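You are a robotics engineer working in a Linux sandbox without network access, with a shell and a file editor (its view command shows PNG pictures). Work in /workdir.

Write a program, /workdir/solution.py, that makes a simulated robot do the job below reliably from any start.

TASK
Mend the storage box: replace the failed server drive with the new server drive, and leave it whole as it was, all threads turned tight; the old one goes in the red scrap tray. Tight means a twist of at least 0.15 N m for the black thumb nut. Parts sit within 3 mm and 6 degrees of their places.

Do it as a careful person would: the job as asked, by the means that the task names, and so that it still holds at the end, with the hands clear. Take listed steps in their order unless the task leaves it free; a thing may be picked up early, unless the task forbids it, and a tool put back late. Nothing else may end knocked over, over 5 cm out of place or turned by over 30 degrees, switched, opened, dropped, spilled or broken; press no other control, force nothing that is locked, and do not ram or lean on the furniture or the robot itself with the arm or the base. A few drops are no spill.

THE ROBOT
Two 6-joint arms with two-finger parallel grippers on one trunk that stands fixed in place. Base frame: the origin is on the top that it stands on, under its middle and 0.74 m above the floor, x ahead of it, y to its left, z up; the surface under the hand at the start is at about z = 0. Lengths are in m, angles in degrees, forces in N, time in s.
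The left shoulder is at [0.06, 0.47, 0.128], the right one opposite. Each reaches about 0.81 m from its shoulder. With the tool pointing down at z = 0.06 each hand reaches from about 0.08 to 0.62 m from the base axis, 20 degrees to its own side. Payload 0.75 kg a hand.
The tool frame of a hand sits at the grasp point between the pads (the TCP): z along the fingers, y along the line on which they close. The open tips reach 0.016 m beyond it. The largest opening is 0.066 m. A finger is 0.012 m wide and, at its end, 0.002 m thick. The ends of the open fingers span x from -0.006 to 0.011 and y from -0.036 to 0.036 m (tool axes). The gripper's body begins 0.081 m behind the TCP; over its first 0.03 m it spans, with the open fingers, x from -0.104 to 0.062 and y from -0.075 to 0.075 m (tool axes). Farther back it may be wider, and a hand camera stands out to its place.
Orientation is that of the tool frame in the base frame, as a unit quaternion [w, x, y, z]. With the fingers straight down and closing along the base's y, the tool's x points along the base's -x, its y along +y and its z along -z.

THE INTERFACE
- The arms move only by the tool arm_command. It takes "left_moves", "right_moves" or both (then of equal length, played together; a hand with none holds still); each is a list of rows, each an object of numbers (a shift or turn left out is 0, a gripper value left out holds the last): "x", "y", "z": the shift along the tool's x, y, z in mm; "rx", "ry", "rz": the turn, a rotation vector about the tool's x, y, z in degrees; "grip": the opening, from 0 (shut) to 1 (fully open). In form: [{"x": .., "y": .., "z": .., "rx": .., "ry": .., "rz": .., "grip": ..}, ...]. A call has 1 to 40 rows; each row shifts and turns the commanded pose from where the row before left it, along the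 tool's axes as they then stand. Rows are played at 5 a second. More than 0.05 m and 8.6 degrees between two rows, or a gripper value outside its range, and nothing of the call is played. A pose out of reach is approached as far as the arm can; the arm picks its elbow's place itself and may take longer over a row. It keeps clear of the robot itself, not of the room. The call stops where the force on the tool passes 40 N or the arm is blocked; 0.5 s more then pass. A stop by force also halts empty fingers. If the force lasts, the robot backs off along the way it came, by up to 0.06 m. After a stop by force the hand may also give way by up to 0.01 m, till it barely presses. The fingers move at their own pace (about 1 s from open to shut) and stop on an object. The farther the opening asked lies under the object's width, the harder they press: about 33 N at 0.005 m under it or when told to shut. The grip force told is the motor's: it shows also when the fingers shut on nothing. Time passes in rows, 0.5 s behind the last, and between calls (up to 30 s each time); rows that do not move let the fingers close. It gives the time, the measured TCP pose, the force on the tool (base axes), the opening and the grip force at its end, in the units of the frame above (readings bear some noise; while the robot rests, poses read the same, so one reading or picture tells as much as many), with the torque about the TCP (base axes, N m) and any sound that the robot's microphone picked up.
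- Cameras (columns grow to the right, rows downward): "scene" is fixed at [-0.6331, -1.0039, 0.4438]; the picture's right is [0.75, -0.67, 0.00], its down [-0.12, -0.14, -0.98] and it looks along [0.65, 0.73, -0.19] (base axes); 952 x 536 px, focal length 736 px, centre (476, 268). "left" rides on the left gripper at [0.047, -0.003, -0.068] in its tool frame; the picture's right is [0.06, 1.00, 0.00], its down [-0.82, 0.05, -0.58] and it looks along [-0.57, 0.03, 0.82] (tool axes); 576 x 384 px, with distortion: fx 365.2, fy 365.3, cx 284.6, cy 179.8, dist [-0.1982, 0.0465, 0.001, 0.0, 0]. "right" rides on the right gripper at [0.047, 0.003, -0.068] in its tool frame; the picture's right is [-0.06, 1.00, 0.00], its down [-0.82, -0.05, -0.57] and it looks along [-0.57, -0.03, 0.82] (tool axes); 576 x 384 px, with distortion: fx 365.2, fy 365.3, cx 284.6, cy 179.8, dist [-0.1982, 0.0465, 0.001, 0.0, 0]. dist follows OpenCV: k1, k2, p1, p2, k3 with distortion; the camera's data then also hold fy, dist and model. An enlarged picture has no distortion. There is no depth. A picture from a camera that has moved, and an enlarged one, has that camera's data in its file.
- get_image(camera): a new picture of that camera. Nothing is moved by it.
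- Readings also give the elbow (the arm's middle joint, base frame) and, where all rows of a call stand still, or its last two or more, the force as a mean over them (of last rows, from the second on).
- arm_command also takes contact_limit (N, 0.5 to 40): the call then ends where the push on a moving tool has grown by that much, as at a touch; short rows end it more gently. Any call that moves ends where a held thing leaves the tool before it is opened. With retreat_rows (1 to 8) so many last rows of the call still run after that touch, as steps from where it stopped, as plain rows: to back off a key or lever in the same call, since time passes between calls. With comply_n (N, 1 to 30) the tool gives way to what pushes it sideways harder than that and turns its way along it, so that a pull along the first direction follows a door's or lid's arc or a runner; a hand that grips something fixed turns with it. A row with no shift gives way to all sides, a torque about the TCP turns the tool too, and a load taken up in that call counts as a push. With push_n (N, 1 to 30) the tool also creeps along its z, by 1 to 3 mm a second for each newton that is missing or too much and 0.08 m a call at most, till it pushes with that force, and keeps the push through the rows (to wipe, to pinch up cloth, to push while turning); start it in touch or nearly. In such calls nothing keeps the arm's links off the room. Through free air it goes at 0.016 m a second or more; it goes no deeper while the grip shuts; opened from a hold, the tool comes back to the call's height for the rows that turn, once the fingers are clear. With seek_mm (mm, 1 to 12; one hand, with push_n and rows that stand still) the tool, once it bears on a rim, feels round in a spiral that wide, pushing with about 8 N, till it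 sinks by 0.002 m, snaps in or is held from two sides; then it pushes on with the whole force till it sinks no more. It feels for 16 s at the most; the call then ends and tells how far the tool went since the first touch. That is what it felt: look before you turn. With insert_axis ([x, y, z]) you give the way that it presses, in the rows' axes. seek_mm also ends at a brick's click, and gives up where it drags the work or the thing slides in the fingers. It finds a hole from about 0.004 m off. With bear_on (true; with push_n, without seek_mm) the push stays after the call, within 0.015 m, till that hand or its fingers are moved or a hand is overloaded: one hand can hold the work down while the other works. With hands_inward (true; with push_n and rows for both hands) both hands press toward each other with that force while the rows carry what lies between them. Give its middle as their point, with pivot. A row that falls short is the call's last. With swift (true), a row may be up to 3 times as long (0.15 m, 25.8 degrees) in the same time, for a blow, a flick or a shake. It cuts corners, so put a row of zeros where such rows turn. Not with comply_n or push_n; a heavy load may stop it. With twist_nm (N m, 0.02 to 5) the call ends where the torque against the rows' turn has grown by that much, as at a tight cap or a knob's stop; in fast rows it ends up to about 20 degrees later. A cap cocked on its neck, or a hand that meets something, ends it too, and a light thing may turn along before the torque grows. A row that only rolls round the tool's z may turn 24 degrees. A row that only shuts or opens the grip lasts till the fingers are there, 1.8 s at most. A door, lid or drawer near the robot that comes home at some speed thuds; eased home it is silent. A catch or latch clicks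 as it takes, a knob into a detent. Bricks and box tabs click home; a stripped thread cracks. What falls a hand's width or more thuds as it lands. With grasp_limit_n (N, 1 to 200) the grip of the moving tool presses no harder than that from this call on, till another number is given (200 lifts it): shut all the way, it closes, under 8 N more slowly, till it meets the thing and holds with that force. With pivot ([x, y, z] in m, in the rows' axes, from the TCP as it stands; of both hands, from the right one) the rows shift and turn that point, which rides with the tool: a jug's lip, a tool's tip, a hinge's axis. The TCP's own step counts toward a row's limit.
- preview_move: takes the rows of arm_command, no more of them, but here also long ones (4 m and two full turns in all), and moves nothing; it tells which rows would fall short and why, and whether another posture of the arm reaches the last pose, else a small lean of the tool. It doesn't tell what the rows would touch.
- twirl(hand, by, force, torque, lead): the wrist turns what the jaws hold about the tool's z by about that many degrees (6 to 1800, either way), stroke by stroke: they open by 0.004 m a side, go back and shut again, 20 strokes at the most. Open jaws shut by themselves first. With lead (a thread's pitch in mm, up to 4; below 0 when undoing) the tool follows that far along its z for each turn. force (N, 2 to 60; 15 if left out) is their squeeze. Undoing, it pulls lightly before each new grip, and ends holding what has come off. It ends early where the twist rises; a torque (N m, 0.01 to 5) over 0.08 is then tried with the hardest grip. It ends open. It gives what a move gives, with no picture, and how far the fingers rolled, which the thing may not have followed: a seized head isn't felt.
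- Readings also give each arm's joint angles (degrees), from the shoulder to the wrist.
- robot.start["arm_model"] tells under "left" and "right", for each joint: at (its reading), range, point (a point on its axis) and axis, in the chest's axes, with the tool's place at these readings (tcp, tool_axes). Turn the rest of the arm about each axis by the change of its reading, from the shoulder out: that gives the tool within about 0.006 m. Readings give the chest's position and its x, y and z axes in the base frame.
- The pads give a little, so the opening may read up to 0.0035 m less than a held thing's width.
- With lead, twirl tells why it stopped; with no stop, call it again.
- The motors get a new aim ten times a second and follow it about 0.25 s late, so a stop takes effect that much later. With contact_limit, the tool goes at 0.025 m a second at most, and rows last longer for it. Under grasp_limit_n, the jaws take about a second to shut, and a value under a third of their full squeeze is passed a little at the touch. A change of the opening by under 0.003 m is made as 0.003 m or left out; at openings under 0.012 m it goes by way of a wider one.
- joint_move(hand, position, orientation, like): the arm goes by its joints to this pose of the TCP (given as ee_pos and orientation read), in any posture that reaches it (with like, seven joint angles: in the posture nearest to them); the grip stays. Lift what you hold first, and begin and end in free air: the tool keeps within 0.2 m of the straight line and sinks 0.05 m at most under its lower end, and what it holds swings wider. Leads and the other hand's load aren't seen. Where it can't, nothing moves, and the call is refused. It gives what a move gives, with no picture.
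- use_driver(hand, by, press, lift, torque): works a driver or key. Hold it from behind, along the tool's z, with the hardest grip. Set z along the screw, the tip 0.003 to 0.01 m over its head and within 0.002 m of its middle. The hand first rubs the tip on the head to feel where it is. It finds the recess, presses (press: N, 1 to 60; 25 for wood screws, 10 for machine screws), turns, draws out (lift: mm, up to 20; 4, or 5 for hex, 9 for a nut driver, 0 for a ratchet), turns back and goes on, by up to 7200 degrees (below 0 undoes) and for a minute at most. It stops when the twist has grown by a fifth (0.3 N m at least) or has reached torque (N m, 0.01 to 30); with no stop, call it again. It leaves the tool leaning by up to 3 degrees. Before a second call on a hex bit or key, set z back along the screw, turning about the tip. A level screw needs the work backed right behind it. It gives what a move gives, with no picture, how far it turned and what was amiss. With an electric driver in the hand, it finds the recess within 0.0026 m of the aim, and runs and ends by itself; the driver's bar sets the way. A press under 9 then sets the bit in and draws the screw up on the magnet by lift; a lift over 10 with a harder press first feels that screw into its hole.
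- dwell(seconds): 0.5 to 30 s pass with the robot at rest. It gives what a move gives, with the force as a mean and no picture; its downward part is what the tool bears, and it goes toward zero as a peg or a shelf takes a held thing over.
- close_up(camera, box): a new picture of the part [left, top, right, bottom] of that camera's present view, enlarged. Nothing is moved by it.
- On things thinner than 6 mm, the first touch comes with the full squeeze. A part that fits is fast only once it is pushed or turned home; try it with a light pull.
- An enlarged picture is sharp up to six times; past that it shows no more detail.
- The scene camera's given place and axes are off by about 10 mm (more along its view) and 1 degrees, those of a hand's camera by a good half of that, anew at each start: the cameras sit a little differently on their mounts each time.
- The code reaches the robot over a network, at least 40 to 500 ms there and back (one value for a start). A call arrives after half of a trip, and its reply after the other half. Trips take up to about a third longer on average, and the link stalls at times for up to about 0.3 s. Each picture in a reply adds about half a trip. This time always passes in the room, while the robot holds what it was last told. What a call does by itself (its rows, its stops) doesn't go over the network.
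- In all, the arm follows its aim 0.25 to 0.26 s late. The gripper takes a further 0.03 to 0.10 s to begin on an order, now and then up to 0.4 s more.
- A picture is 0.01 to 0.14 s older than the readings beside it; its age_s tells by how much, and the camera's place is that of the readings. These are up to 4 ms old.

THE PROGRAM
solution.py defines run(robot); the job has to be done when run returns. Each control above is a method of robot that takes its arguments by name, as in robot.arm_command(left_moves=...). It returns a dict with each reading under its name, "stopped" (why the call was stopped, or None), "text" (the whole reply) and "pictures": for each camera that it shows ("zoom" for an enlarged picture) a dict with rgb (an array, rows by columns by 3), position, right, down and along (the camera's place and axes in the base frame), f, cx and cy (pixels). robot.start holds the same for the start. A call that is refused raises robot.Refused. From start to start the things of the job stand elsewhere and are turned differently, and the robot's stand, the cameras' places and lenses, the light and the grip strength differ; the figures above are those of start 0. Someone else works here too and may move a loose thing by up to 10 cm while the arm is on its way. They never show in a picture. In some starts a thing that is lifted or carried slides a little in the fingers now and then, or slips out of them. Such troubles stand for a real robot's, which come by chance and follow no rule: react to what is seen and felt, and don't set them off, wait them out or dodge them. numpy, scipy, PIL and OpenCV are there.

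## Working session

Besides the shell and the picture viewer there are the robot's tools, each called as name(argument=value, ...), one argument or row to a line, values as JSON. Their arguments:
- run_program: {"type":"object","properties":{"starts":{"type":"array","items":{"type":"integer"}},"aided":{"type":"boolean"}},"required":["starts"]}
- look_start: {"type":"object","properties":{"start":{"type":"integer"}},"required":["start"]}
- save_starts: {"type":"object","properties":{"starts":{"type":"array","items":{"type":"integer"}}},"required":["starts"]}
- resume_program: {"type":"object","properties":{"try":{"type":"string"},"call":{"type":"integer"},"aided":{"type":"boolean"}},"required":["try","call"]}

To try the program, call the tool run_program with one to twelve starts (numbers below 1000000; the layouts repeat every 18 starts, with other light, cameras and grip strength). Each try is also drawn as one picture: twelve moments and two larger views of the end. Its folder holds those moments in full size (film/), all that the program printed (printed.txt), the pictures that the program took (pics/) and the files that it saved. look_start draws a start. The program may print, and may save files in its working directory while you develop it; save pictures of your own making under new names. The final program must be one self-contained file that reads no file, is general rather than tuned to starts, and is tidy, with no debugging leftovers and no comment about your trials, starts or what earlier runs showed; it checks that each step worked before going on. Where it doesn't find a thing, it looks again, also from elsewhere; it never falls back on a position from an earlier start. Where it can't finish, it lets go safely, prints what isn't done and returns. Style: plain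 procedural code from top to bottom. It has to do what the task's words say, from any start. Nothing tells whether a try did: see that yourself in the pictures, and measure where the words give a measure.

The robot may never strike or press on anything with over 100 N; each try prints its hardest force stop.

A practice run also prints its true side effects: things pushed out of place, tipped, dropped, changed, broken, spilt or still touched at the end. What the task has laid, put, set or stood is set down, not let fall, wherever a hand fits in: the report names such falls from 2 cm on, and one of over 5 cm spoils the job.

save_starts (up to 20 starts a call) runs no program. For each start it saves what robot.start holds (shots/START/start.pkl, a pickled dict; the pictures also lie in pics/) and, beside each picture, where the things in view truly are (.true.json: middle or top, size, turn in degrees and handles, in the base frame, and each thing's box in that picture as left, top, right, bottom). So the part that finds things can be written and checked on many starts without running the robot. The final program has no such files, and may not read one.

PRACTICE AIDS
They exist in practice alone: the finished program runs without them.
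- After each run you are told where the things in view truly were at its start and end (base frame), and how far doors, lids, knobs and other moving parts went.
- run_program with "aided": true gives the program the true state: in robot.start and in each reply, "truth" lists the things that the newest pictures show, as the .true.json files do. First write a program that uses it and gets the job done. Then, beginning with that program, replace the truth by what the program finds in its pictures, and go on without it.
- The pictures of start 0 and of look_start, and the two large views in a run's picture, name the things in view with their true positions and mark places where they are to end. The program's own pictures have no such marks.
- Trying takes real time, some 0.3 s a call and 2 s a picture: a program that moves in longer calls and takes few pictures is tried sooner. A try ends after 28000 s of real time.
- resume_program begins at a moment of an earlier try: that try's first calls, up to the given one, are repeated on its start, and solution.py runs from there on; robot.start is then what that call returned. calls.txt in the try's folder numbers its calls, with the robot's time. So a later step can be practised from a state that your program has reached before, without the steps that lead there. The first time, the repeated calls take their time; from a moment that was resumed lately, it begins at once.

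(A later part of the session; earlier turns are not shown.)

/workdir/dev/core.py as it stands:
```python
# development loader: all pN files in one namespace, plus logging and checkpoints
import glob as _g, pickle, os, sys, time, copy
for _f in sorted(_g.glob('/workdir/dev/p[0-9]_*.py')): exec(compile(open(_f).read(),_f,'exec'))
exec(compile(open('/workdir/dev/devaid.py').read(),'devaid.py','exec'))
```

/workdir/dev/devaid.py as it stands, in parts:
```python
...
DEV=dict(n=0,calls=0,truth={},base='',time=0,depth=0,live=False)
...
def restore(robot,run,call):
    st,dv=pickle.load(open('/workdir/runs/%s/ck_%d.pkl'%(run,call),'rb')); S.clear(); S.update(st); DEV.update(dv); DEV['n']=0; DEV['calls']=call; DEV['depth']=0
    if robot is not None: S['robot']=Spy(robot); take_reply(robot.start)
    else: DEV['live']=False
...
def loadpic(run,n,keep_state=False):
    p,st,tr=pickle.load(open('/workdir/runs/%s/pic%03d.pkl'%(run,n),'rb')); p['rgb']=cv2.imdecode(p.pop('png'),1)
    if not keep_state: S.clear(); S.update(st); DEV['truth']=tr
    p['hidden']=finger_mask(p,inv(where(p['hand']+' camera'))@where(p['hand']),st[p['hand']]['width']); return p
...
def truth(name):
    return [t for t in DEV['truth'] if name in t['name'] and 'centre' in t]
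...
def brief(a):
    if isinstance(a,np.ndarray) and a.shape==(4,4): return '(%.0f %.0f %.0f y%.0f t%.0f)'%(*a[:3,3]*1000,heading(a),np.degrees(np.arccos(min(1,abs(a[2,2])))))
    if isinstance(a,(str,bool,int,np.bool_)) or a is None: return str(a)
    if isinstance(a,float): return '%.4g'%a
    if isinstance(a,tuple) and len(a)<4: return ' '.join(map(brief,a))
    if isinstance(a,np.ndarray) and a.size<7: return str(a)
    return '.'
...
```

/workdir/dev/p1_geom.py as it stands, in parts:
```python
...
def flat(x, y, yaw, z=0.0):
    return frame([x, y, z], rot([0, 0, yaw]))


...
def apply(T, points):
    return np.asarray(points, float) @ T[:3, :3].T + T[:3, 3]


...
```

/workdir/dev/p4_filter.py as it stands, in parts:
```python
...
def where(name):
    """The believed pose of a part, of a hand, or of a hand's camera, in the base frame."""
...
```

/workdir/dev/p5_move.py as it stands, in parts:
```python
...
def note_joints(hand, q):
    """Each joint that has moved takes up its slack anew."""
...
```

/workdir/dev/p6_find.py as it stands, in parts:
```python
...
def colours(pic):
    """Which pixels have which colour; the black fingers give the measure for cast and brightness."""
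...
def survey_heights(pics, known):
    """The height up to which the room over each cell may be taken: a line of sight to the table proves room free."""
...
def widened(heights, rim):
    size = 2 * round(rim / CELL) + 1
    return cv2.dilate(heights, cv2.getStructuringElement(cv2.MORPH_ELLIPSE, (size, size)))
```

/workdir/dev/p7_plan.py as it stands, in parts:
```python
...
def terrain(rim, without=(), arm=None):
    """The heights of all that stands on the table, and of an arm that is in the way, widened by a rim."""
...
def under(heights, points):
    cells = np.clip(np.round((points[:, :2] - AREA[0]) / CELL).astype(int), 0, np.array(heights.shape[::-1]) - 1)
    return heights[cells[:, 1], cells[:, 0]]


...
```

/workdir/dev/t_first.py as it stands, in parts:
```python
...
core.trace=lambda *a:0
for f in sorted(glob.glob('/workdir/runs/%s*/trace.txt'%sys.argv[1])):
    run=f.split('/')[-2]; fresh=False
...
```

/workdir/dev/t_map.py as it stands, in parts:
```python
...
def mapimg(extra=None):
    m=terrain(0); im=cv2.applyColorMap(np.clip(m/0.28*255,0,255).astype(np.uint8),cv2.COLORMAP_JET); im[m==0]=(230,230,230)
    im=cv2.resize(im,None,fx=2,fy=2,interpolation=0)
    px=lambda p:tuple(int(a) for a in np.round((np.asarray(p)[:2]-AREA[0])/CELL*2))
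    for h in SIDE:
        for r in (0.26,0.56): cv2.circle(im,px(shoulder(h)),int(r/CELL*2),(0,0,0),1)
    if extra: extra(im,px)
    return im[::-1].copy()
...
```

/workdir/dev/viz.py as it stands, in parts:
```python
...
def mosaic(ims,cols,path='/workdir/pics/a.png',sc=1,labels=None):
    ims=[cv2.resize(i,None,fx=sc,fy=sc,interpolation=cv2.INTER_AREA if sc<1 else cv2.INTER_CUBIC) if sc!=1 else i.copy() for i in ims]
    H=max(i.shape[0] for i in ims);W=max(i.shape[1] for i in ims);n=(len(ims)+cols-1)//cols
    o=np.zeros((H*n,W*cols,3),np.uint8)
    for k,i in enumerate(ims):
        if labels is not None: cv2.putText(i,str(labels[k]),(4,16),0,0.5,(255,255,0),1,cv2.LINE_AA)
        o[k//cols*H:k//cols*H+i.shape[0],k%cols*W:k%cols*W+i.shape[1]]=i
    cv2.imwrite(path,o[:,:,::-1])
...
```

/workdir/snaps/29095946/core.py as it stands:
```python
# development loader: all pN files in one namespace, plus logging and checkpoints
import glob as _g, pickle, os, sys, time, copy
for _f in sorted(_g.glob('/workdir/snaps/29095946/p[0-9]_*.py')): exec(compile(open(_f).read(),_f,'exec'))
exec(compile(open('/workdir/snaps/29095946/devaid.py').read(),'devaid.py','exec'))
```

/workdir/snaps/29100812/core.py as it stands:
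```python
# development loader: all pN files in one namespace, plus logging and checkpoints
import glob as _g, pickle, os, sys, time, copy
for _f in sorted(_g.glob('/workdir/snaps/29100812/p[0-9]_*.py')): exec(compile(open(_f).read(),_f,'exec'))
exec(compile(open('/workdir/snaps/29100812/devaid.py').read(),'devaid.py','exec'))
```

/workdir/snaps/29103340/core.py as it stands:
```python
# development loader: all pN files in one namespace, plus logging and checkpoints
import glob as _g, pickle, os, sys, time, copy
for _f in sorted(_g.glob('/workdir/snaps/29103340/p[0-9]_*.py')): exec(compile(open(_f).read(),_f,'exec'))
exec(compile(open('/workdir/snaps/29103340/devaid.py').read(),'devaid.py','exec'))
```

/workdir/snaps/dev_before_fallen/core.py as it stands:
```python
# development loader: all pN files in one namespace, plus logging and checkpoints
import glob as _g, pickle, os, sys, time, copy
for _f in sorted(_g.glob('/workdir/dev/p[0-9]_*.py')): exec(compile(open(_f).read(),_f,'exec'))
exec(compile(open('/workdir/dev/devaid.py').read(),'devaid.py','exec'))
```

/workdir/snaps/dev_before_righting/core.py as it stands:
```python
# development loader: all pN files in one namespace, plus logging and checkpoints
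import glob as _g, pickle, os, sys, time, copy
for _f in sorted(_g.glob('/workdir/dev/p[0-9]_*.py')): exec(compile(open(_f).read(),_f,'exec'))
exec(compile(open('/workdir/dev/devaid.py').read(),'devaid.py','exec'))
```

```bash
cd /workdir; for d in runs/052*; do echo == $d; grep -n "close_on\|TROUBLE\|STOPPED\|choose_pinch\|==== TOSS\|FOUND" $d/trace.txt | awk '/TOSS/{p=1} p' | cut -c1-170 | head -60; done | head -150
```

```text
== runs/052_start81
403: ==== TOSS left nut
424:   = close_on left left nut -> None F[0.  0.8 0.3] w22.9 #385
460:   FOUND left nut [p122 no t94/0 e117] [0.356, -0.58, 0.008]
529:   FOUND left nut [p130 no t90/90 e174] [0.248, 0.06, 0.011]
596:   FOUND left nut [p138 no t83/0 e808] [0.356, -0.58, 0.008]
620:   FOUND left nut [p146 no t50/0 e132] [0.356, -0.58, 0.008]
== runs/052_start82
766: ==== TOSS left nut
786:   = close_on left left nut -> None F[ 3.5 -2.   0.6] w21.1 #543
850:   FOUND left nut [p213 ok t90/90 e2] [0.58, -0.096, 0.011]
851: TROUBLE the fallen left nut is out of reach
898:   FOUND left nut [p245 ok t90/90 e2] [0.58, -0.096, 0.011]
899: TROUBLE the fallen left nut is out of reach
901: ==== TOSS right nut
919:   = close_on right right nut -> None F[-1.3  0.6 -0.4] w22.3 #694
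952:    [764 STOPPED] stopped in row 14 (right hand): the force on the tool passed its limit at 48 N (the readings are from after the stop); the commanded pose is now the
954: TROUBLE the right arm was stopped: stopped in row 14 (right hand): the force on the tool passed its limit at 48 N (the readings are from after the stop); the command
1037:   FOUND right nut [p310 no t90/None eNone] None
1113:   FOUND right nut [p318 ok t0/0 e2] [0.003, -0.756, 0.008]
1114: ==== TOSS right nut
1142:   = close_on right right nut -> None F[-0.3 -1.8 -0.2] w21.4 #864
1246:   FOUND right nut [p355 no t38/None eNone] None
1285:   FOUND right nut [p363 no t118/None eNone] None
1379:   FOUND right nut [p371 no t0/None eNone] None
1413:   FOUND right nut [p379 no t90/90 e83] [0.58, -0.096, 0.011]
1459:   FOUND right nut [p387 no t168/90 e218] [0.58, -0.096, 0.011]
1460: TROUBLE the fallen right nut can't be found
1552:   FOUND right nut [p419 no t90/90 e564] [0.052, -0.777, 0.011]
1585:   FOUND right nut [p427 no t87/None eNone] None
1631:   FOUND right nut [p435 no t0/None eNone] None
1647:   FOUND right nut [p443 no t95/None eNone] None
1681:   FOUND right nut [p451 no t4/90 e422] [0.58, -0.096, 0.011]
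1682: TROUBLE the fallen right nut can't be found
1684: ==== TOSS bar
1712:   = close_on left bar -> None F[-0.7 -0.1  2.6] w23.0 #1118
1789:   FOUND bar [p487 ok t0/0 e1] [0.414, 0.146, 0.007]
1790: ==== TOSS bridge
1815:   = close_on left bridge -> None F[ 0.5 -0.5  0.8] w49.2 #1197
1893:   FOUND bridge [p520 ok t0/0 e2] [0.336, 0.334, 0.009]
1894: ==== TOSS hood
1926:   = close_on right hood -> None F[1.4 0.7 0.2] w14.2 #1279
2030:   FOUND hood [p554 ok t90/90 e27] [0.372, -0.095, 0.052]
2031:  = choose_pinch hood -> left (7 -50 7 y180 t36) 0.002  #1347
2056: TROUBLE the fingers didn't close on the hood
2134:   FOUND hood [p585 no t151/90 e54] [0.365, -0.115, 0.052]
2185:   FOUND hood [p589 ok t90/90 e2] [0.365, -0.115, 0.052]
2186:  = choose_pinch hood -> left (-1 -4 116 y172 t30) 0.014  #1433
2214: TROUBLE the fingers didn't close on the hood
2216: ==== TOSS bar
== runs/052_start83
437: ==== TOSS left nut
456:   = close_on right left nut -> None F[ 3.3 -2.6 -0.2] w22.8 #357
550:   FOUND left nut [p123 ok t0/0 e4] [0.317, -0.686, 0.008]
551: ==== TOSS right nut
569:   = close_on right right nut -> None F[-1.1  0.4 -0.2] w21.1 #441
663:   FOUND right nut [p160 no t0/None eNone] None
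704:   FOUND right nut [p168 no t90/None eNone] None
715:   FOUND right nut [p176 no t94/None eNone] None
741:   FOUND right nut [p184 no t101/None eNone] None
848:   FOUND right nut [p192 no t79/None eNone] None
849: TROUBLE the fallen right nut can't be found
901:   FOUND right nut [p224 no t0/None eNone] None
913:   FOUND right nut [p232 no t151/None eNone] None
942:   FOUND right nut [p240 no t136/None eNone] None
985:   FOUND right nut [p248 no t71/None eNone] None
1128:   FOUND right nut [p256 no t50/0 e1104] [0.317, -0.686, 0.008]
1129: TROUBLE the fallen right nut can't be found
1131: ==== TOSS left nut
1150: ==== TOSS bar
1168:   = close_on right bar -> None F[0.8 1.  0. ] w23.4 #708
1211:   FOUND bar [p295 ok t180/180 e3] [0.256, -0.689, 0.007]
1212:  = choose_pinch bar -> right (-7 0 -1 y0 t36) 0.023  #774
1220: TROUBLE the bar isn't where it was
1258:   FOUND bar [p325 ok t180/180 e3] [0.256, -0.689, 0.007]
1259:  = choose_pinch bar -> right (-7 0 -1 y0 t36) 0.023  #844
1267: TROUBLE the bar isn't where it was
1269: ==== TOSS bridge
1289:   = close_on right bridge -> None F[-0.1 -1.1  0.1] w49.2 #865
1329:   FOUND bridge [p360 no t89/180 e1216] [0.311, -0.815, 0.009]
1341:   FOUND bridge [p364 no t82/180 e1292] [0.311, -0.815, 0.009]
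1355:   FOUND bridge [p368 no t54/180 e1256] [0.311, -0.815, 0.009]
1374:   FOUND bridge [p372 no t42/180 e1264] [0.311, -0.815, 0.009]
1390:   FOUND bridge [p376 no t81/180 e1339] [0.311, -0.815, 0.009]
1391: TROUBLE the fallen bridge can't be found
1424:   FOUND bridge [p404 no t65/None eNone] None
1439:   FOUND bridge [p408 no t74/None eNone] None
1456:   FOUND bridge [p412 no t89/None eNone] None
1475:   FOUND bridge [p416 no t85/None eNone] None
1491:   FOUND bridge [p420 no t61/None eNone] None
1492: TROUBLE the fallen bridge can't be found
1494: ==== TOSS hood
1512:   = close_on right hood -> None F[3.6 4.2 1.7] w13.5 #1074
1568:   FOUND hood [p453 no t0/146 e12] [0.302, -0.328, 0.051]
1597:   FOUND hood [p457 no t0/146 e10] [0.302, -0.328, 0.051]
== runs/052_start85
379: ==== TOSS left nut
400:   = close_on left left nut -> None F[-0.1  0.7  0.5] w21.1 #364
507:   FOUND left nut [p121 ok t90/90 e5] [0.509, 0.381, 0.011]
508:  = choose_pinch left nut -> left (-0 -6 17 y-90 t45) 0.022  #434
520:   = close_on left left nut -> None F[2.5 2.  0.9] w21.3 #444
603:   FOUND left nut [p134 ok t0/0 e4] [0.488, 0.304, 0.008]
604: ==== TOSS right nut
625:   = close_on right right nut -> None F[ 1.8 -0.4  0.9] w22.5 #483
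704:   FOUND right nut [p172 no t90/0 e566] [0.488, 0.304, 0.008]
753:   FOUND right nut [p180 no t91/0 e807] [0.488, 0.304, 0.008]
780:   FOUND right nut [p188 no t90/90 e299] [0.386, -0.69, 0.011]
799:   FOUND right nut [p196 no t90/0 e649] [0.488, 0.304, 0.008]
828:   FOUND right nut [p204 no t98/None eNone] None
829: TROUBLE the fallen right nut can't be found
890:   FOUND right nut [p236 no t0/0 e515] [0.488, 0.304, 0.008]
931:   FOUND right nut [p244 no t89/90 e513] [0.386, -0.69, 0.011]
956:   FOUND right nut [p252 no t61/90 e461] [0.386, -0.69, 0.011]
967:   FOUND right nut [p260 no t88/90 e392] [0.386, -0.69, 0.011]
998:   FOUND right nut [p268 no t90/90 e299] [0.386, -0.69, 0.011]
999: TROUBLE the fallen right nut can't be found
1001: ==== TOSS left nut
1020: ==== TOSS bar
1038:   = close_on right bar -> None F[0.3 3.  0.9] w23.2 #747
1082:   FOUND bar [p307 ok t0/0 e7] [0.378, -0.537, 0.007]
1083: ==== TOSS bridge
1101:   = close_on right bridge -> None F[-2.5  0.4  1.4] w49.1 #831
1142:   FOUND bridge [p340 ok t180/180 e6] [0.462, -0.481, 0.009]
1143:  = choose_pinch bridge -> right (-28 -0 3 y180 t36) 0.05  #897
1155:   = close_on right bridge -> None F[-1.5  0.7  0.2] w51.0 #907
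1156:    [908 STOPPED] stopped in row 10 (right hand): the held thing left the tool; the commanded pose is now the measured one
1158: TROUBLE the bridge has slipped out of the fingers
1194:   FOUND bridge [p371 ok t180/180 e7] [0.459, -0.479, 0.009]
1195:  = choose_pinch bridge -> right (7 -0 3 y180 t36) 0.05  #970
1207:   = close_on right bridge -> None F[-0.9  0.7  0.6] w51.0 #979
1223:    [987 STOPPED] stopped in row 22 (right hand): the force on the tool passed its limit at 45 N (the readings are from after the stop); the commanded pose is now th
1251:   FOUND bridge [p380 ok t0/0 e9] [0.493, -0.618, 0.009]
1252: ==== TOSS hood
1279:   = close_on right hood -> None F[ 0.5 -1.1 -0.3] w13.4 #1015
1410:   FOUND hood [p413 no t0/146 e7] [0.267, -0.32, 0.051]
1462:   FOUND hood [p417 no t148/146 e13] [0.267, -0.32, 0.051]
```

```bash
cd /workdir; sed -n 920,956p runs/052_start82/trace.txt | cut -c1-220; echo; sed -n 2186,2216p runs/052_start82/trace.txt | cut -c1-200; echo; sed -n 1143,1160p runs/052_start85/trace.txt | cut -c1-200;  sed -n 1195,1228p runs/052_start85/trace.txt | cut -c1-200; grep -n "^14[34][0-9]\|^ *14[34][0-9]" runs/052_start82/calls.txt | cut -c1-150 | tail -12
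```

```text
   = line right (333 -57 60 y93 t0) -> None [-0.5 -0.9 -4. ] F[ 0.4  1.4 -1.6] w22.3 #695
    pic 256 r right nut 0.98 n55 e0.98 [ 0.1  0.2 -0.2 -0.1  0.1  0. ] 
    pic 256 r right nut 0.98 n56 e0.97 [ 0.1  0.2 -0.2 -0.1  0.1  0. ] 
   = check_hold right nut . -> None off seat [ -53.4  144.  -114.8   -0.1   -0.5  -28.9] #696
 = free_spot right right nut -> (70 -740 0 y0 t0)  #696
  = line right (332 -58 260 y93 t1) -> None [-0.3 -1.3  0.3] F[-3.7 -5.1 -3.7] w22.3 #697
  = line right (68 -750 72 y19 t53) -> None [-0.4  1.6 -0.1] F[-0.4  2.6 -0.2] w22.3 #700
 = travel right (68 -750 72 y19 t53) -> None [-0.4  1.6 -0.1] F[-0.4  2.6 -0.2] w22.3 #700
 = line right (68 -749 122 y19 t53) -> None [ 0.6 -0.8 -0.3] F[-0.3  0.  -0.7] w66.0 #703
 > free_hands #703
   = line right (69 -749 156 y18 t53) -> None [ 0.7 -0.2 -0.7] F[ 0.2  1.3 -0.1] w66.0 #704
   = line right (260 -460 320 y-177 t0) -> None [1.  0.8 0.4] F[0.  0.9 1.7] w66.0 #706
  = travel right (260 -460 320 y-177 t0) -> None [1.  0.8 0.4] F[0.  0.9 1.7] w66.0 #706
 > recover right nut #706
  > find_fallen right nut False #706
   > survey #706
   pic 257 l chassis 0.89 n30 e0.83 [ 2.5  0.7 -0.3  0.   0.   0.6] 
   pic 263 l chassis 0.78 n94 e0.65 [-1.1 -1.7 -1.8 -0.1  0.2 -0.3] 
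   pic 264 l chassis 0.84 n103 e0.72 [-0.5 -0.1 -0.4  0.1 -0.2  0.1] 
   pic 266 l chassis 0.92 n377 e0.90 [-0.  -0.2  1.   0.  -0.1 -0.3] 
   pic 267 l chassis 0.88 n358 e0.86 [-0.3 -0.2  1.  -0.1 -0.1 -0.1] 
   pic 272 r chassis 0.85 n208 e0.82 [ 0.2  0.1 -0.3  0.1 -0.1  0. ] 
   pic 273 r chassis 0.73 n322 e0.56 [-0.2 -0.4 -0.1  0.1  0.1 -0.2] 
   pic 274 r chassis 0.74 n45 e0.61 [-0.4 -0.7 -0.1  0.   0.1  0. ] 
   pic 277 r chassis 0.86 n86 e0.85 [ 1.1  0.3  0.2  0.  -0.1 -0. ] 
   pic 278 r chassis 0.71 n429 e0.70 [ 0.1 -0.1 -0.4  0.  -0.1  0.2] 
   pic 279 r chassis 0.69 n433 e0.67 [-0.3  0.3 -0.4 -0.  -0.1  0. ] REJECTED
   pic 280 r chassis 1.00 n24 e0.99 [ 0.6  0.   0.  -0.  -0.1  0. ] 
   likely [42 42 42 42 42 41 41 41 36 36 36 36]
    = line right (339 -180 183 y140 t25) -> None [2.2 2.5 2.5] F[1.2 0.8 0.7] w66.0 #758
   = travel right (339 -180 183 y140 t25) -> None [2.2 2.5 2.5] F[1.2 0.8 0.7] w66.0 #758
   = travel right (438 -303 253 y-140 t15) -> None [-0.2  3.8 -1.3] F[-5.  -2.3 -3.4] w66.0 #761
    [764 STOPPED] stopped in row 14 (right hand): the force on the tool passed its limit at 48 N (the readings are from after the stop); the commanded pose is now the measured one
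    [764 arm_command] stops so far: 1, the hardest at 48 N | stopped in row 14 (right hand): the force on the tool passed its limit at 48 N (the readings are from after the stop); the commanded pose is now the measured o
 TROUBLE the right arm was stopped: stopped in row 14 (right hand): the force on the tool passed its limit at 48 N (the readings are from after the stop); the commanded pose is now the measured one
 TRUTH trouble chassis[1 0 0] hood[2 1 0] bridge[4 1 0] bar[4 3 0] tray[ 2  2 -1] old drive[1 0 0] new drive[2 1 0]
 > free_hands #765

  = choose_pinch hood -> left (-1 -4 116 y172 t30) 0.014  #1433
  > pick left hood (-1 -4 116 y172 t30) #1433
   > reach_for left hood (-1 -4 116 y172 t30) #1433
      [1434 arm_command] stops so far: 1, the hardest at 48 N
     = line right (217 -160 306 y-160 t26) -> None [-0.7 -1.4 -4.1] F[-0.8 -2.3 -2.4] w65.5 #1434
     [1435 arm_command] stops so far: 1, the hardest at 48 N
    = travel right (260 -460 320 y-177 t0) -> None [-0.9 -1.6 -2.4] F[-0.9  0.9 -0.1] w65.5 #1435
     [1436 arm_command] stops so far: 1, the hardest at 48 N
      [1437 arm_command] stops so far: 1, the hardest at 48 N
     = line left (410 -30 72 y161 t66) -> None [ 2.4 -0.6  2. ] F[-2.4  2.1  0.5] w43.9 #1437
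    = travel left (410 -30 72 y161 t66) -> None [ 2.4 -0.6  2. ] F[-2.4  2.1  0.5] w43.9 #1437
    pic 593 l hood 0.68 n91 e0.57 [-1.2  0.7 -1.7 -0.   0.3  0.2] 
     [1439 arm_command] stops so far: 1, the hardest at 48 N
    = line left (405 -46 65 y161 t66) -> None [ 0.3 -1.7  3. ] F[-3.5  2.4  0.8] w43.9 #1439
     [1440 arm_command] stops so far: 1, the hardest at 48 N
    = settle left . -> 0.8114 [ 0.2 -0.8 -0.3 -0.   0.1  0.5] #1440
    pic 594 l hood 0.72 n103 e0.65 [-0.3 -0.2 -0.3 -0.1  0.1  0. ] 
     [1442 arm_command] stops so far: 1, the hardest at 48 N
    = line left (400 -65 56 y161 t66) -> None [ 1.5 -1.6  0.3] F[-0.6  0.8  0.9] w43.9 #1442
     [1443 arm_command] stops so far: 1, the hardest at 48 N
     [1444 arm_command] stops so far: 1, the hardest at 48 N
     [1445 arm_command] stops so far: 1, the hardest at 48 N
     [1446 arm_command] stops so far: 1, the hardest at 48 N
     [1447 arm_command] stops so far: 1, the hardest at 48 N
    = settle left . -> 1.568 [-0.4 -1.6  0.2 -0.1  0.2 -0.4] #1447
    pic 595 l hood 0.77 n101 e0.64 [-0.2 -0.1  0.2 -0.1  0.   0. ] 
    [1449 arm_command] stops so far: 1, the hardest at 48 N
    [1450 arm_command] stops so far: 1, the hardest at 48 N
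 TROUBLE the fingers didn't close on the hood
 TRUTH trouble chassis[1 0 0] hood[2 0 0] TILT90 bridge[1 1 0] bar[0 1 0] tray[ 2  2 -1] old drive[1 0 0] new drive[2 1 0] left nut[2 0 1] TILT90 right nut[-325 -226  148] TILT90 at [0.58, -0.096, 0.0
 ==== TOSS bar

  = choose_pinch bridge -> right (-28 -0 3 y180 t36) 0.05  #897
  > pick right bridge (-28 -0 3 y180 t36) #897
   > reach_for right bridge (-28 -0 3 y180 t36) #897
     = line right (459 -482 48 y59 t36) -> None [-1.9 -0.3  0.4] F[-2.6  0.  -0.9] w65.9 #899
    = travel right (459 -482 48 y59 t36) -> None [-1.9 -0.3  0.4] F[-2.6  0.  -0.9] w65.9 #899
    pic 344 r bridge 0.99 n149 e0.99 [-0.   0.3  0.2 -0.  -0.   0.2] 
    = line right (465 -473 33 y59 t36) -> None [-1.2  1.  -0.3] F[-3.3  1.4  0.8] w65.9 #901
    = settle right . -> 0.4097 [ 0.3 -0.  -0.4 -0.3  0.  -0.1] #902
    pic 345 r bridge 1.00 n147 e1.00 [-0.1  0.2  0.1 -0.  -0.1 -0. ] 
    = line right (471 -462 15 y59 t36) -> None [ 0.3 -2.6 -0.9] F[-2.8  0.3  1.2] w65.9 #904
    = settle right . -> 0.6319 [ 0.5 -0.5 -0.6 -0.  -0.2 -0. ] #905
    pic 346 r bridge 0.99 n119 e0.98 [-0.1 -0.1 -0.1 -0.  -0.   0. ] 
   = close_on right bridge -> None F[-1.5  0.7  0.2] w51.0 #907
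    [908 STOPPED] stopped in row 10 (right hand): the held thing left the tool; the commanded pose is now the measured one
    [908 arm_command] stopped in row 10 (right hand): the held thing left the tool; the commanded pose is now the measured one
 TROUBLE the bridge has slipped out of the fingers
 TRUTH trouble chassis[ 0 -2 -1] hood[11 -4  0] bridge[-4 -6  0] TILT180 bar[-6 -4  0] tray[ 1 -2 -1] old drive[ 0 -2  0] new drive[-2 -2  0] left nut[ 4 79  0] at [0.486, 0.221, 0.008] right nut[-90 
 > free_hands #909
  = choose_pinch bridge -> right (7 -0 3 y180 t36) 0.05  #970
  > pick right bridge (7 -0 3 y180 t36) #970
   > reach_for right bridge (7 -0 3 y180 t36) #970
     = line right (437 -510 48 y57 t36) -> None [1.4 0.4 2.4] F[0.5 0.3 1.6] w65.7 #972
    = travel right (437 -510 48 y57 t36) -> None [1.4 0.4 2.4] F[0.5 0.3 1.6] w65.7 #972
    pic 375 r bridge 1.00 n144 e1.00 [-0.1  0.2 -0.1 -0.  -0.1  0.2] 
    = line right (443 -501 33 y57 t36) -> None [ 0.1 -0.8  0. ] F[ 1.5 -1.3 -0.2] w65.7 #974
    = settle right . -> 0.8114 [ 0.1 -0.8  0.  -0.1  0.1 -0.2] #974
    pic 376 r bridge 0.99 n144 e0.99 [-0.1  0.2  0.1 -0.  -0.1 -0. ] 
    = line right (450 -490 15 y57 t36) -> None [-0.9  1.  -0.1] F[-0.8  1.2 -0.3] w65.7 #976
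    = settle right . -> 0.3766 [ 0.1  0.2  0.1 -0.1 -0.  -0.4] #977
    pic 377 r bridge 0.98 n123 e0.99 [-0.1 -0.  -0.2  0.  -0.  -0. ] 
   = close_on right bridge -> None F[-0.9  0.7  0.6] w51.0 #979
   = line right (450 -489 56 y57 t36) -> None [-3.6  1.5 -5.8] F[ 1.7  0.5 -2.7] w51.0 #980
    pic 378 r bridge 0.88 n75 e0.84 [-0.   0.  -0.  -0.  -0.1  0.1] 
    pic 378 r bridge 0.88 n75 e0.83 [ 0.   0.  -0.  -0.  -0.1  0.1] 
   = check_hold bridge . -> None off seat [319.9 349.  -79.3 178.1 -10.   -0.2] #981
  = free_spot right bridge -> (503 -604 87 y-150 t60)  #981
  > set_down right bridge (503 -604 87 y-150 t60) #981
    = line right (446 -488 128 y56 t36) -> None [-0.3 -0.8 -1.8] F[ 2.4 -0.7 -2.2] w51.0 #982
   = travel right (502 -605 134 y-149 t84) -> None [1.8 1.8 1.1] F[ 0.8 -0.8 -1.9] w51.0 #983
    pic 379 r bridge 1.00 n85 e1.00 [ 0.   0.   0.1 -0.  -0.   0. ] 
    pic 379 r bridge 1.00 n85 e1.00 [ 0.   0.   0.1 -0.  -0.   0. ] 
   = check_hold bridge . -> None off seat [403.1 451.7  -4.  -17.1 -58.  -30.1] #984
   = line right (502 -605 102 y-149 t84) -> None [ 0.2  0.7 -0.5] F[ 2.5 -1.7 -1.9] w51.0 #985
   = settle right . -> 0.3435 [ 0.2  0.7 -0.5 -0.2  0.  -0. ] #985
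   = line right (502 -605 92 y-149 t84) -> None [-0.4  0.3  1.3] F[-0.1 -0.3 -0.7] w51.0 #986
   > tip_down right bridge #986
    [987 STOPPED] stopped in row 22 (right hand): the force on the tool passed its limit at 45 N (the readings are from after the stop); the commanded pose is now the measured one
    [987 arm_command] stops so far: 1, the hardest at 45 N | stopped in row 22 (right hand): the force on the tool passed its limit at 45 N (the readings are from after the stop); the commanded pose i
   > let_go right bridge #987
    [988 arm_command] stops so far: 1, the hardest at 45 N
     [989 arm_command] stops so far: 1, the hardest at 45 N
    = line right (458 -637 118 y-149 t46) -> None [ 1.   2.2 -1.4] F[ 2.1 -1.1  0.1] w65.9 #989
1438:1438 3495.2 s get_image
1439:1439 3497.5 s arm_command
1440:1440 3498.7 s arm_command
1441:1441 3498.8 s get_image
1442:1442 3500.9 s arm_command
1443:1443 3502.1 s arm_command
1444:1444 3503.3 s arm_command
1445:1445 3504.5 s arm_command
1446:1446 3505.7 s arm_command
1447:1447 3506.9 s arm_command
1448:1448 3507.0 s get_image
1449:1449 3508.3 s arm_command
```

```bash
cd /workdir; cat dev/t_map.py dev/t_surv.py dev/sh.py; ls runs/052_start82 | grep -v "^pic\|^fit" | head -50
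```

```text
# usage: t_map.py run:call ...
import sys; sys.path.insert(0,'/workdir/dev')
from core import *
def mapimg(extra=None):
    m=terrain(0); im=cv2.applyColorMap(np.clip(m/0.28*255,0,255).astype(np.uint8),cv2.COLORMAP_JET); im[m==0]=(230,230,230)
    im=cv2.resize(im,None,fx=2,fy=2,interpolation=0)
    px=lambda p:tuple(int(a) for a in np.round((np.asarray(p)[:2]-AREA[0])/CELL*2))
    for h in SIDE:
        for r in (0.26,0.56): cv2.circle(im,px(shoulder(h)),int(r/CELL*2),(0,0,0),1)
    if extra: extra(im,px)
    return im[::-1].copy()
if __name__=='__main__':
    ims=[]
    for a in sys.argv[1:]:
        run,call=a.split(':'); restore(None,run,int(call)); ims.append(mapimg()); cv2.putText(ims[-1],a,(100,20),0,0.5,(0,0,0))
    cv2.imwrite('/workdir/pics/a.png',np.hstack(ims))
# survey-level search offline: t_surv.py run:firstcasepic ...   -> map of gains, pics/a.png
import sys,glob,time
from core import *
import core
from viz import mosaic
def load_survey(run,n):
    name,eyes,poses,st,t=pickle.load(open('/workdir/runs/%s/case%03d.pkl'%(run,n),'rb'))
    pics=[];ts=[];n-=name in NUTS
    for k in range(n-24,n):
        pics.append(loadpic(run,k)); ts+=truth(TRUE[name][0])
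    ref=[loadpic(run,k) for k in range(5,29)]
    S.clear(); S.update(st); S['survey']=ref
    for p in pics+ref: note_joints(p['hand'],p['q']); p['eye']=inv(where(p['hand']+' camera'))
    others=[where(o)[:3,3] for o in NUTS if o!=name]
    ts=[t for t in ts if name not in NUTS or np.linalg.norm(t['centre']-others[0])>0.03]
    return name,pics,(ts[-1] if ts else None),len(ts)
if __name__=='__main__':
  ims=[]
  for a in sys.argv[1:]:
    run,n=a.split(':'); name,pics,t,k=load_survey(run,int(n)); views=[evidence(p,name,b) for p,b in zip(pics,S['survey'])]
    looks=skin(MODEL[name])[2]
    g=np.array([sum(vote(v,apply(v[0],level(z,0.005).reshape(-1,3))[:,None],np.unique(looks)).max(1) for v in views).reshape(level(z,0.005).shape[:2]) for z in np.arange(0.008,0.22,0.016)])
    im=np.dstack([np.clip(g.max(0)*60,0,255),np.clip(g[0]*60,0,255),np.clip(terrain(0,[name])*1500+60*(terrain(0,[name])>0),0,255)]).astype(np.uint8)
    if t: cv2.circle(im,tuple(int(x) for x in (np.array(t['centre'][:2])-AREA[0])/0.005),8,(255,255,255))
    z,i,j=np.unravel_index(g.argmax(),g.shape)
    print(a,name,t and t['centre'],'in',k,'peak %.1f'%g.max(),level(0.008+z*0.016,0.005)[i,j]*1000)
    ims.append(cv2.resize(im.transpose(1,0,2)[::-1,::-1].copy(),None,fx=1.5,fy=1.5))
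  mosaic(ims,2,sc=1,labels=sys.argv[1:])
# usage: sh.py run n1,n2,... [cols] [scale] [gamma]   (fit overlays if n has an f suffix)
import sys
from core import *
from viz import mosaic
run=sys.argv[1]; L=sys.argv[2].split(','); cols=int(sys.argv[3]) if len(sys.argv)>3 else 3; sc=float(sys.argv[4]) if len(sys.argv)>4 else 1; g=float(sys.argv[5]) if len(sys.argv)>5 else 1
ims=[]
for n in L:
    if n.endswith('f'): im=cv2.imread('/workdir/runs/%s/fit%03d.jpg'%(run,int(n[:-1])))[:,:,::-1]
    elif n.endswith('m'): im=cv2.imread(sorted(__import__('glob').glob('/workdir/runs/%s/film/*'%run))[int(n[:-1])])[:,:,::-1]; im=cv2.resize(im,(576,int(576*im.shape[0]/im.shape[1])))
    else: im=loadpic(run,int(n))['rgb']
    ims.append((255*(im/255.)**g).astype(np.uint8))
mosaic(ims,cols,sc=sc,labels=L)
calls.txt
case086.pkl
case094.pkl
case102.pkl
case110.pkl
case118.pkl
case150.pkl
case213.pkl
case245.pkl
case310.pkl
case318.pkl
case355.pkl
case363.pkl
case371.pkl
case379.pkl
case387.pkl
case419.pkl
case427.pkl
case435.pkl
case443.pkl
case451.pkl
case487.pkl
case520.pkl
case554.pkl
case585.pkl
case589.pkl
ck_1106.pkl
ck_13.pkl
ck_1362.pkl
ck_1451.pkl
ck_163.pkl
ck_247.pkl
ck_439.pkl
ck_465.pkl
ck_489.pkl
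ck_513.pkl
ck_527.pkl
ck_616.pkl
ck_682.pkl
ck_765.pkl
ck_77.pkl
ck_989.pkl
film
film.png
printed.txt
scene0013_step.jpg
scene0077_step.jpg
scene0163_step.jpg
scene0247_trouble.jpg
scene0439_step.jpg
```

```bash
cd /workdir/dev; export OMP_NUM_THREADS=1 OPENBLAS_NUM_THREADS=1; cat > x1.py <<'E'
from core import *
from t_map import mapimg
restore(None,'052_start82',765)
print(brief(where('right')), S['right']['q'])
T=where('right')
def ex(im,px):
    for p in apply(T,GRIPPER_POINTS): cv2.circle(im,px(p),1,(0,0,0),-1)
m=mapimg(ex)
h=terrain(0); P=apply(T,GRIPPER_POINTS); print('least room',(P[:,2]-under(h,P)).min(), P[:,2].min())
sc=cv2.imread('/workdir/runs/052_start82/scene0765_trouble.jpg')
m=cv2.resize(m,(int(m.shape[1]*536/m.shape[0]),536))
cv2.imwrite('/workdir/pics/a.png',np.hstack([m,sc]))
E
python3 x1.py; ls ../runs/052_start82/scene07*
```

```text
(305 -224 268 y166 t28) [ 60.7  -7.5  95.  -28.1  88.6  75.4]
least room 0.09780261970846793 0.24822177344264207
../runs/052_start82/scene0765_trouble.jpg
```

View /workdir/pics/a.png

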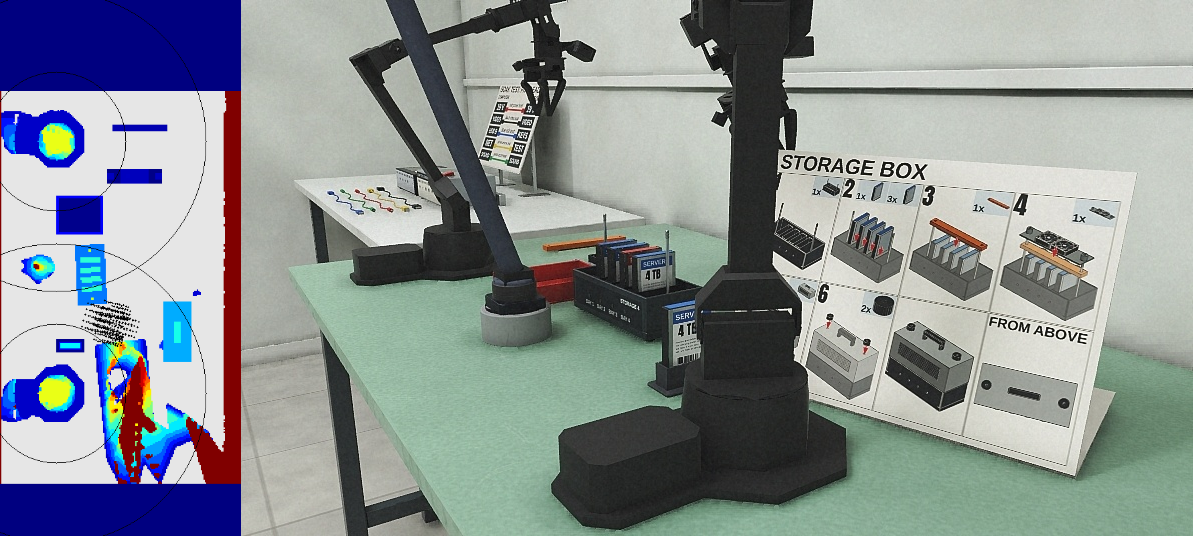

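```bash
cd /workdir/dev; export OMP_NUM_THREADS=1 OPENBLAS_NUM_THREADS=1; cat > x1.py <<'E'
from core import *
from viz import mosaic
run='052_start82'
pics=[loadpic(run,k) for k in range(17,29)]
restore(None,run,77)
ims=[]
for p in pics:
    c=colours(p); im=p['rgb'].copy(); im[c['table']]=(im[c['table']]*0.5+np.array([127,0,0])).astype(np.uint8); im[c['bare']]=(p['rgb'][c['bare']]*0.5+np.array([0,0,127])).astype(np.uint8); ims.append(im)
mosaic(ims,4,sc=0.6,labels=[str(k) for k in range(17,29)])
E
python3 x1.py
```

```text
(no output)
```

View /workdir/pics/a.png

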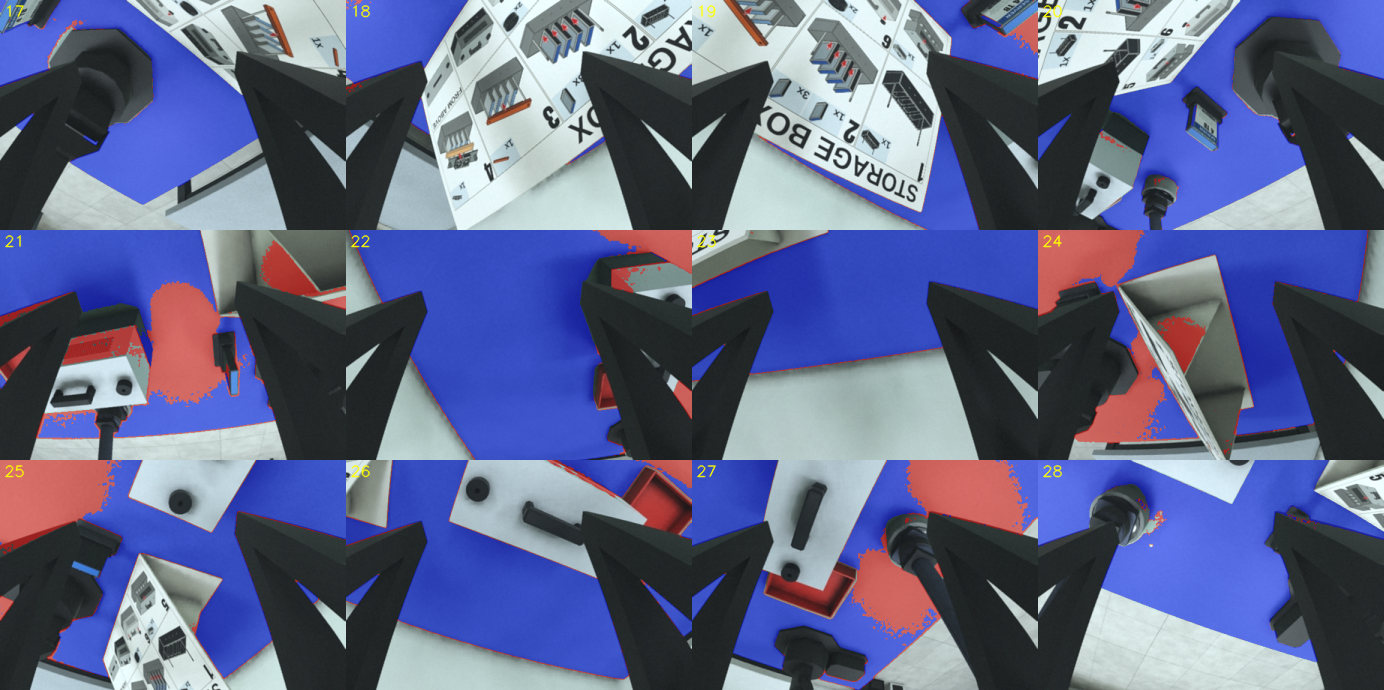

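```bash
cd /workdir/dev; export OMP_NUM_THREADS=1 OPENBLAS_NUM_THREADS=1; cat > x1.py <<'E'
from core import *
import glob,json
p=loadpic('052_start82',24)
for t in DEV['truth']: print({k:v for k,v in t.items() if k!='box'})
print(sorted(set(d.split('/')[-2] for d in glob.glob('/workdir/runs/0[345]*/ck_*.pkl'))))
E
python3 x1.py | cut -c1-1500; df -h /workdir | tail -1
```

```text
{'name': 'storage box chassis', 'centre': [0.186, -0.027, 0.079], 'size': [0.22, 0.104, 0.157], 'yaw': -88.0, 'tilt': 0, 'foot_top_z': [0.0, 0.157]}
{'name': 'storage box hood', 'centre': [0.186, -0.027, 0.125], 'size': [0.22, 0.104, 0.112], 'yaw': -88.0, 'tilt': 0, 'foot_top_z': [0.068, 0.181]}
{'name': 'new server drive', 'centre': [0.108, -0.295, 0.054], 'size': [0.015, 0.07, 0.1], 'yaw': -90.0, 'tilt': 0, 'foot_top_z': [0.004, 0.104]}
{'name': 'black thumb nut', 'centre': [0.182, 0.063, 0.158], 'size': [0.024, 0.024, 0.015], 'yaw': -88.0, 'tilt': 0, 'foot_top_z': [0.151, 0.166]}
{'name': 'black thumb nut', 'centre': [0.19, -0.117, 0.158], 'size': [0.024, 0.024, 0.015], 'yaw': -88.0, 'tilt': 0, 'foot_top_z': [0.151, 0.166]}
{'name': 'scrap tray', 'top': [0.143, 0.195, 0.004], 'size': [0.13, 0.16], 'yaw': -90.0}
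{'name': 'leaflet', 'centre': [0.316, -0.486, 0.133], 'size': [0.42, 0.193, 0.265], 'yaw': -84.0, 'tilt': 0, 'foot_top_z': [0.0, 0.265]}
{'name': 'red scrap tray', 'centre': [0.143, 0.195, 0.018], 'size': [0.14, 0.17, 0.035], 'yaw': -90.0, 'tilt': 0, 'foot_top_z': [0.0, 0.035]}
['030_start0', '032_start0', '032_start1', '032_start3', '032_start4', '032_start5', '032_start7', '033_start0', '033_start1', '033_start3', '033_start4', '033_start5', '033_start7', '036_start10', '036_start3', '036_start6', '036_start7', '036_start8', '036_start9', '037_start11', '037_start12', '037_start13', '037_start14', '037_start15', '037_start16', '037_start17', '037_start20', '037_start6', '037_start9', '039_start11', '039_start12', '039_start15', '039_start16', '039_start20', '039_start9', '040_start9', '042_start54', '042_start55', '043_start57', '043_start58', '043_start59', '043_start60', '043_start61', '043_start62', '043_start63', '043_start64', '043_start65', '043_start66', '043_start67', '043_start68', '044_start72', '044_start73', '044_start76', '044_start78', '044_start79', '044_start80', '045_start17', '045_start57', '045_start59', '045_start66', '045_start67', '045_start8', '045_start81', '045_start82', '045_start83', '045_start84', '045_start85', '045_start86', '046_start57', '046_start68', '052_start81', '052_start82', '052_start83', '052_start85']
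/dev/vda        252G   15G   67G  18% /
```

```bash
cd /workdir/dev; export OMP_NUM_THREADS=1 OPENBLAS_NUM_THREADS=1; cat > t_leaf.py <<'E'
# how well the map covers the true leaflet: t_leaf.py [run prefixes]
from core import *
import core,glob,sys
def surveys(prefixes):
    for d in sorted(sum([glob.glob('/workdir/runs/%s*'%a) for a in prefixes],[])):
        run=d.split('/')[-1]; cks=sorted(int(f.split('_')[-1][:-4]) for f in glob.glob(d+'/ck_*.pkl'))
        if len(cks)<2: continue
        pics=[];leaf=None
        for k in range(5,29):
            pics.append(loadpic(run,k)); leaf=(truth('leaflet') or [leaf])[0]
        restore(None,run,cks[1]); S['reply']=None
        for p in pics: note_joints(p['hand'],p['q']); p['eye']=inv(where(p['hand']+' camera'))
        yield run,pics,leaf
def sheet(leaf):
    T=flat(*leaf['centre'][:2],leaf['yaw']); w,d,h=leaf['size']
    return apply(T,[[x,-d/2+z*np.tan(np.radians(20)),z] for x in np.linspace(-w/2,w/2,43) for z in np.linspace(0.02,h,14)])
def report(m,leaf):
    P=sheet(leaf); lack=P[:,2]-under(widened(m,0.015),P)
    return '%4.0f %3d free %d'%(lack.max()*1000,(lack>0.02).sum(),(m==0).sum()/100)
if __name__=='__main__':
    known={"chassis": 0.04, "tray": 0.02, "holder": 0.03}
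    for run,pics,leaf in surveys(sys.argv[1:]):
        if not leaf: print(run,'no leaflet'); continue
        a=survey_heights(pics,known)
        for p in pics: p['colours']=dict(colours(p),table=colours(p)['bare'])
        print(run,leaf['centre'][:2],leaf['yaw'],leaf['size'][0],'|',report(a,leaf),'|',report(survey_heights(pics,known),leaf),flush=True)
E
time python3 t_leaf.py 043 044 045 052 039 042 2>&1 | tail -50
```

```text
039_start11 [0.544, -0.352] -104.0 0.42 |   10   0 free 416 |   10   0 free 393
039_start12 [0.509, -0.315] -98.0 0.42 |   31   2 free 379 |   31   2 free 370
039_start15 [0.538, -0.4] -104.0 0.42 |  -15   0 free 377 |  -15   0 free 363
039_start16 [0.589, -0.359] -84.0 0.42 |   -6   0 free 426 |   -7   0 free 414
039_start20 [0.574, -0.297] -111.0 0.42 |   47   4 free 416 |   47   3 free 412
039_start9 [0.606, -0.254] -89.0 0.42 |  -15   0 free 434 |  -15   0 free 414
042_start54 [0.457, -0.28] -93.0 0.42 |  145  14 free 396 |   47  13 free 378
042_start55 [0.51, -0.297] -104.0 0.42 |   30   2 free 422 |   28   1 free 409
043_start57 [0.461, -0.166] -75.0 0.42 |   20   0 free 375 |   20   0 free 365
043_start58 [0.562, -0.26] -77.0 0.42 |   11   0 free 420 |   11   0 free 408
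043_start59 [0.494, -0.255] -76.0 0.42 |   25   2 free 339 |   25   2 free 329
043_start60 [0.396, -0.327] -98.0 0.42 |   47   9 free 376 |   27   7 free 363
043_start61 [0.519, -0.181] -71.0 0.42 |   45   4 free 395 |   26   2 free 387
043_start62 [0.612, -0.269] -81.0 0.42 |   -6   0 free 406 |  -15   0 free 399
043_start63 [0.606, -0.254] -89.0 0.42 |  -15   0 free 429 |  -15   0 free 416
043_start64 [0.316, -0.486] -84.0 0.42 |  246 102 free 365 |   45   2 free 332
043_start65 [0.544, -0.352] -104.0 0.42 |   10   0 free 387 |   10   0 free 358
043_start66 [0.509, -0.315] -98.0 0.42 |   48   3 free 376 |   48   3 free 357
043_start67 [0.589, -0.172] -86.0 0.42 |   28   1 free 416 |   28   1 free 408
043_start68 [0.548, -0.227] -106.0 0.42 |   27   1 free 415 |   27   1 free 403
044_start72 [0.457, -0.28] -93.0 0.42 |   48  14 free 424 |   47  13 free 395
044_start73 [0.51, -0.297] -104.0 0.42 |   66   4 free 422 |   30   2 free 402
044_start76 [0.562, -0.26] -77.0 0.42 |   11   0 free 398 |    6   0 free 387
044_start78 [0.396, -0.327] -98.0 0.42 |   45   8 free 355 |   45   7 free 344
044_start79 [0.519, -0.181] -71.0 0.42 |   25   1 free 384 |   25   1 free 379
044_start80 [0.612, -0.269] -81.0 0.42 |   -6   0 free 404 |   -6   0 free 392
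045_start17 [0.453, -0.325] -99.0 0.42 |   46   3 free 387 |   46   2 free 363
045_start57 [0.461, -0.166] -75.0 0.42 |   28   3 free 378 |   27   2 free 368
045_start59 [0.494, -0.255] -76.0 0.42 |   25   2 free 339 |   25   2 free 329
045_start66 [0.509, -0.315] -98.0 0.42 |   48   3 free 374 |   48   3 free 353
045_start67 [0.589, -0.172] -86.0 0.42 |   47   2 free 418 |   28   1 free 410
045_start8 [0.612, -0.269] -81.0 0.42 |  -15   0 free 377 |  -15   0 free 359
045_start81 [0.606, -0.254] -89.0 0.42 |  -15   0 free 429 |  -15   0 free 419
045_start82 [0.316, -0.486] -84.0 0.42 |  246  87 free 386 |   46   9 free 375
045_start83 [0.544, -0.352] -104.0 0.42 |   10   0 free 398 |   10   0 free 368
045_start84 [0.509, -0.315] -98.0 0.42 |   48   3 free 388 |   48   3 free 376
045_start85 [0.589, -0.172] -86.0 0.42 |   47   2 free 410 |   47   2 free 399
045_start86 [0.548, -0.227] -106.0 0.42 |   27   1 free 389 |   27   1 free 374
052_start81 [0.606, -0.254] -89.0 0.42 |  -15   0 free 429 |  -15   0 free 417
052_start82 [0.316, -0.486] -84.0 0.42 |  246  85 free 385 |   46   8 free 374
052_start83 [0.544, -0.352] -104.0 0.42 |   10   0 free 396 |   10   0 free 367
052_start85 [0.589, -0.172] -86.0 0.42 |   28   1 free 408 |   28   1 free 400
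real	3m11.443s
user	3m10.546s
sys	0m0.624s
```

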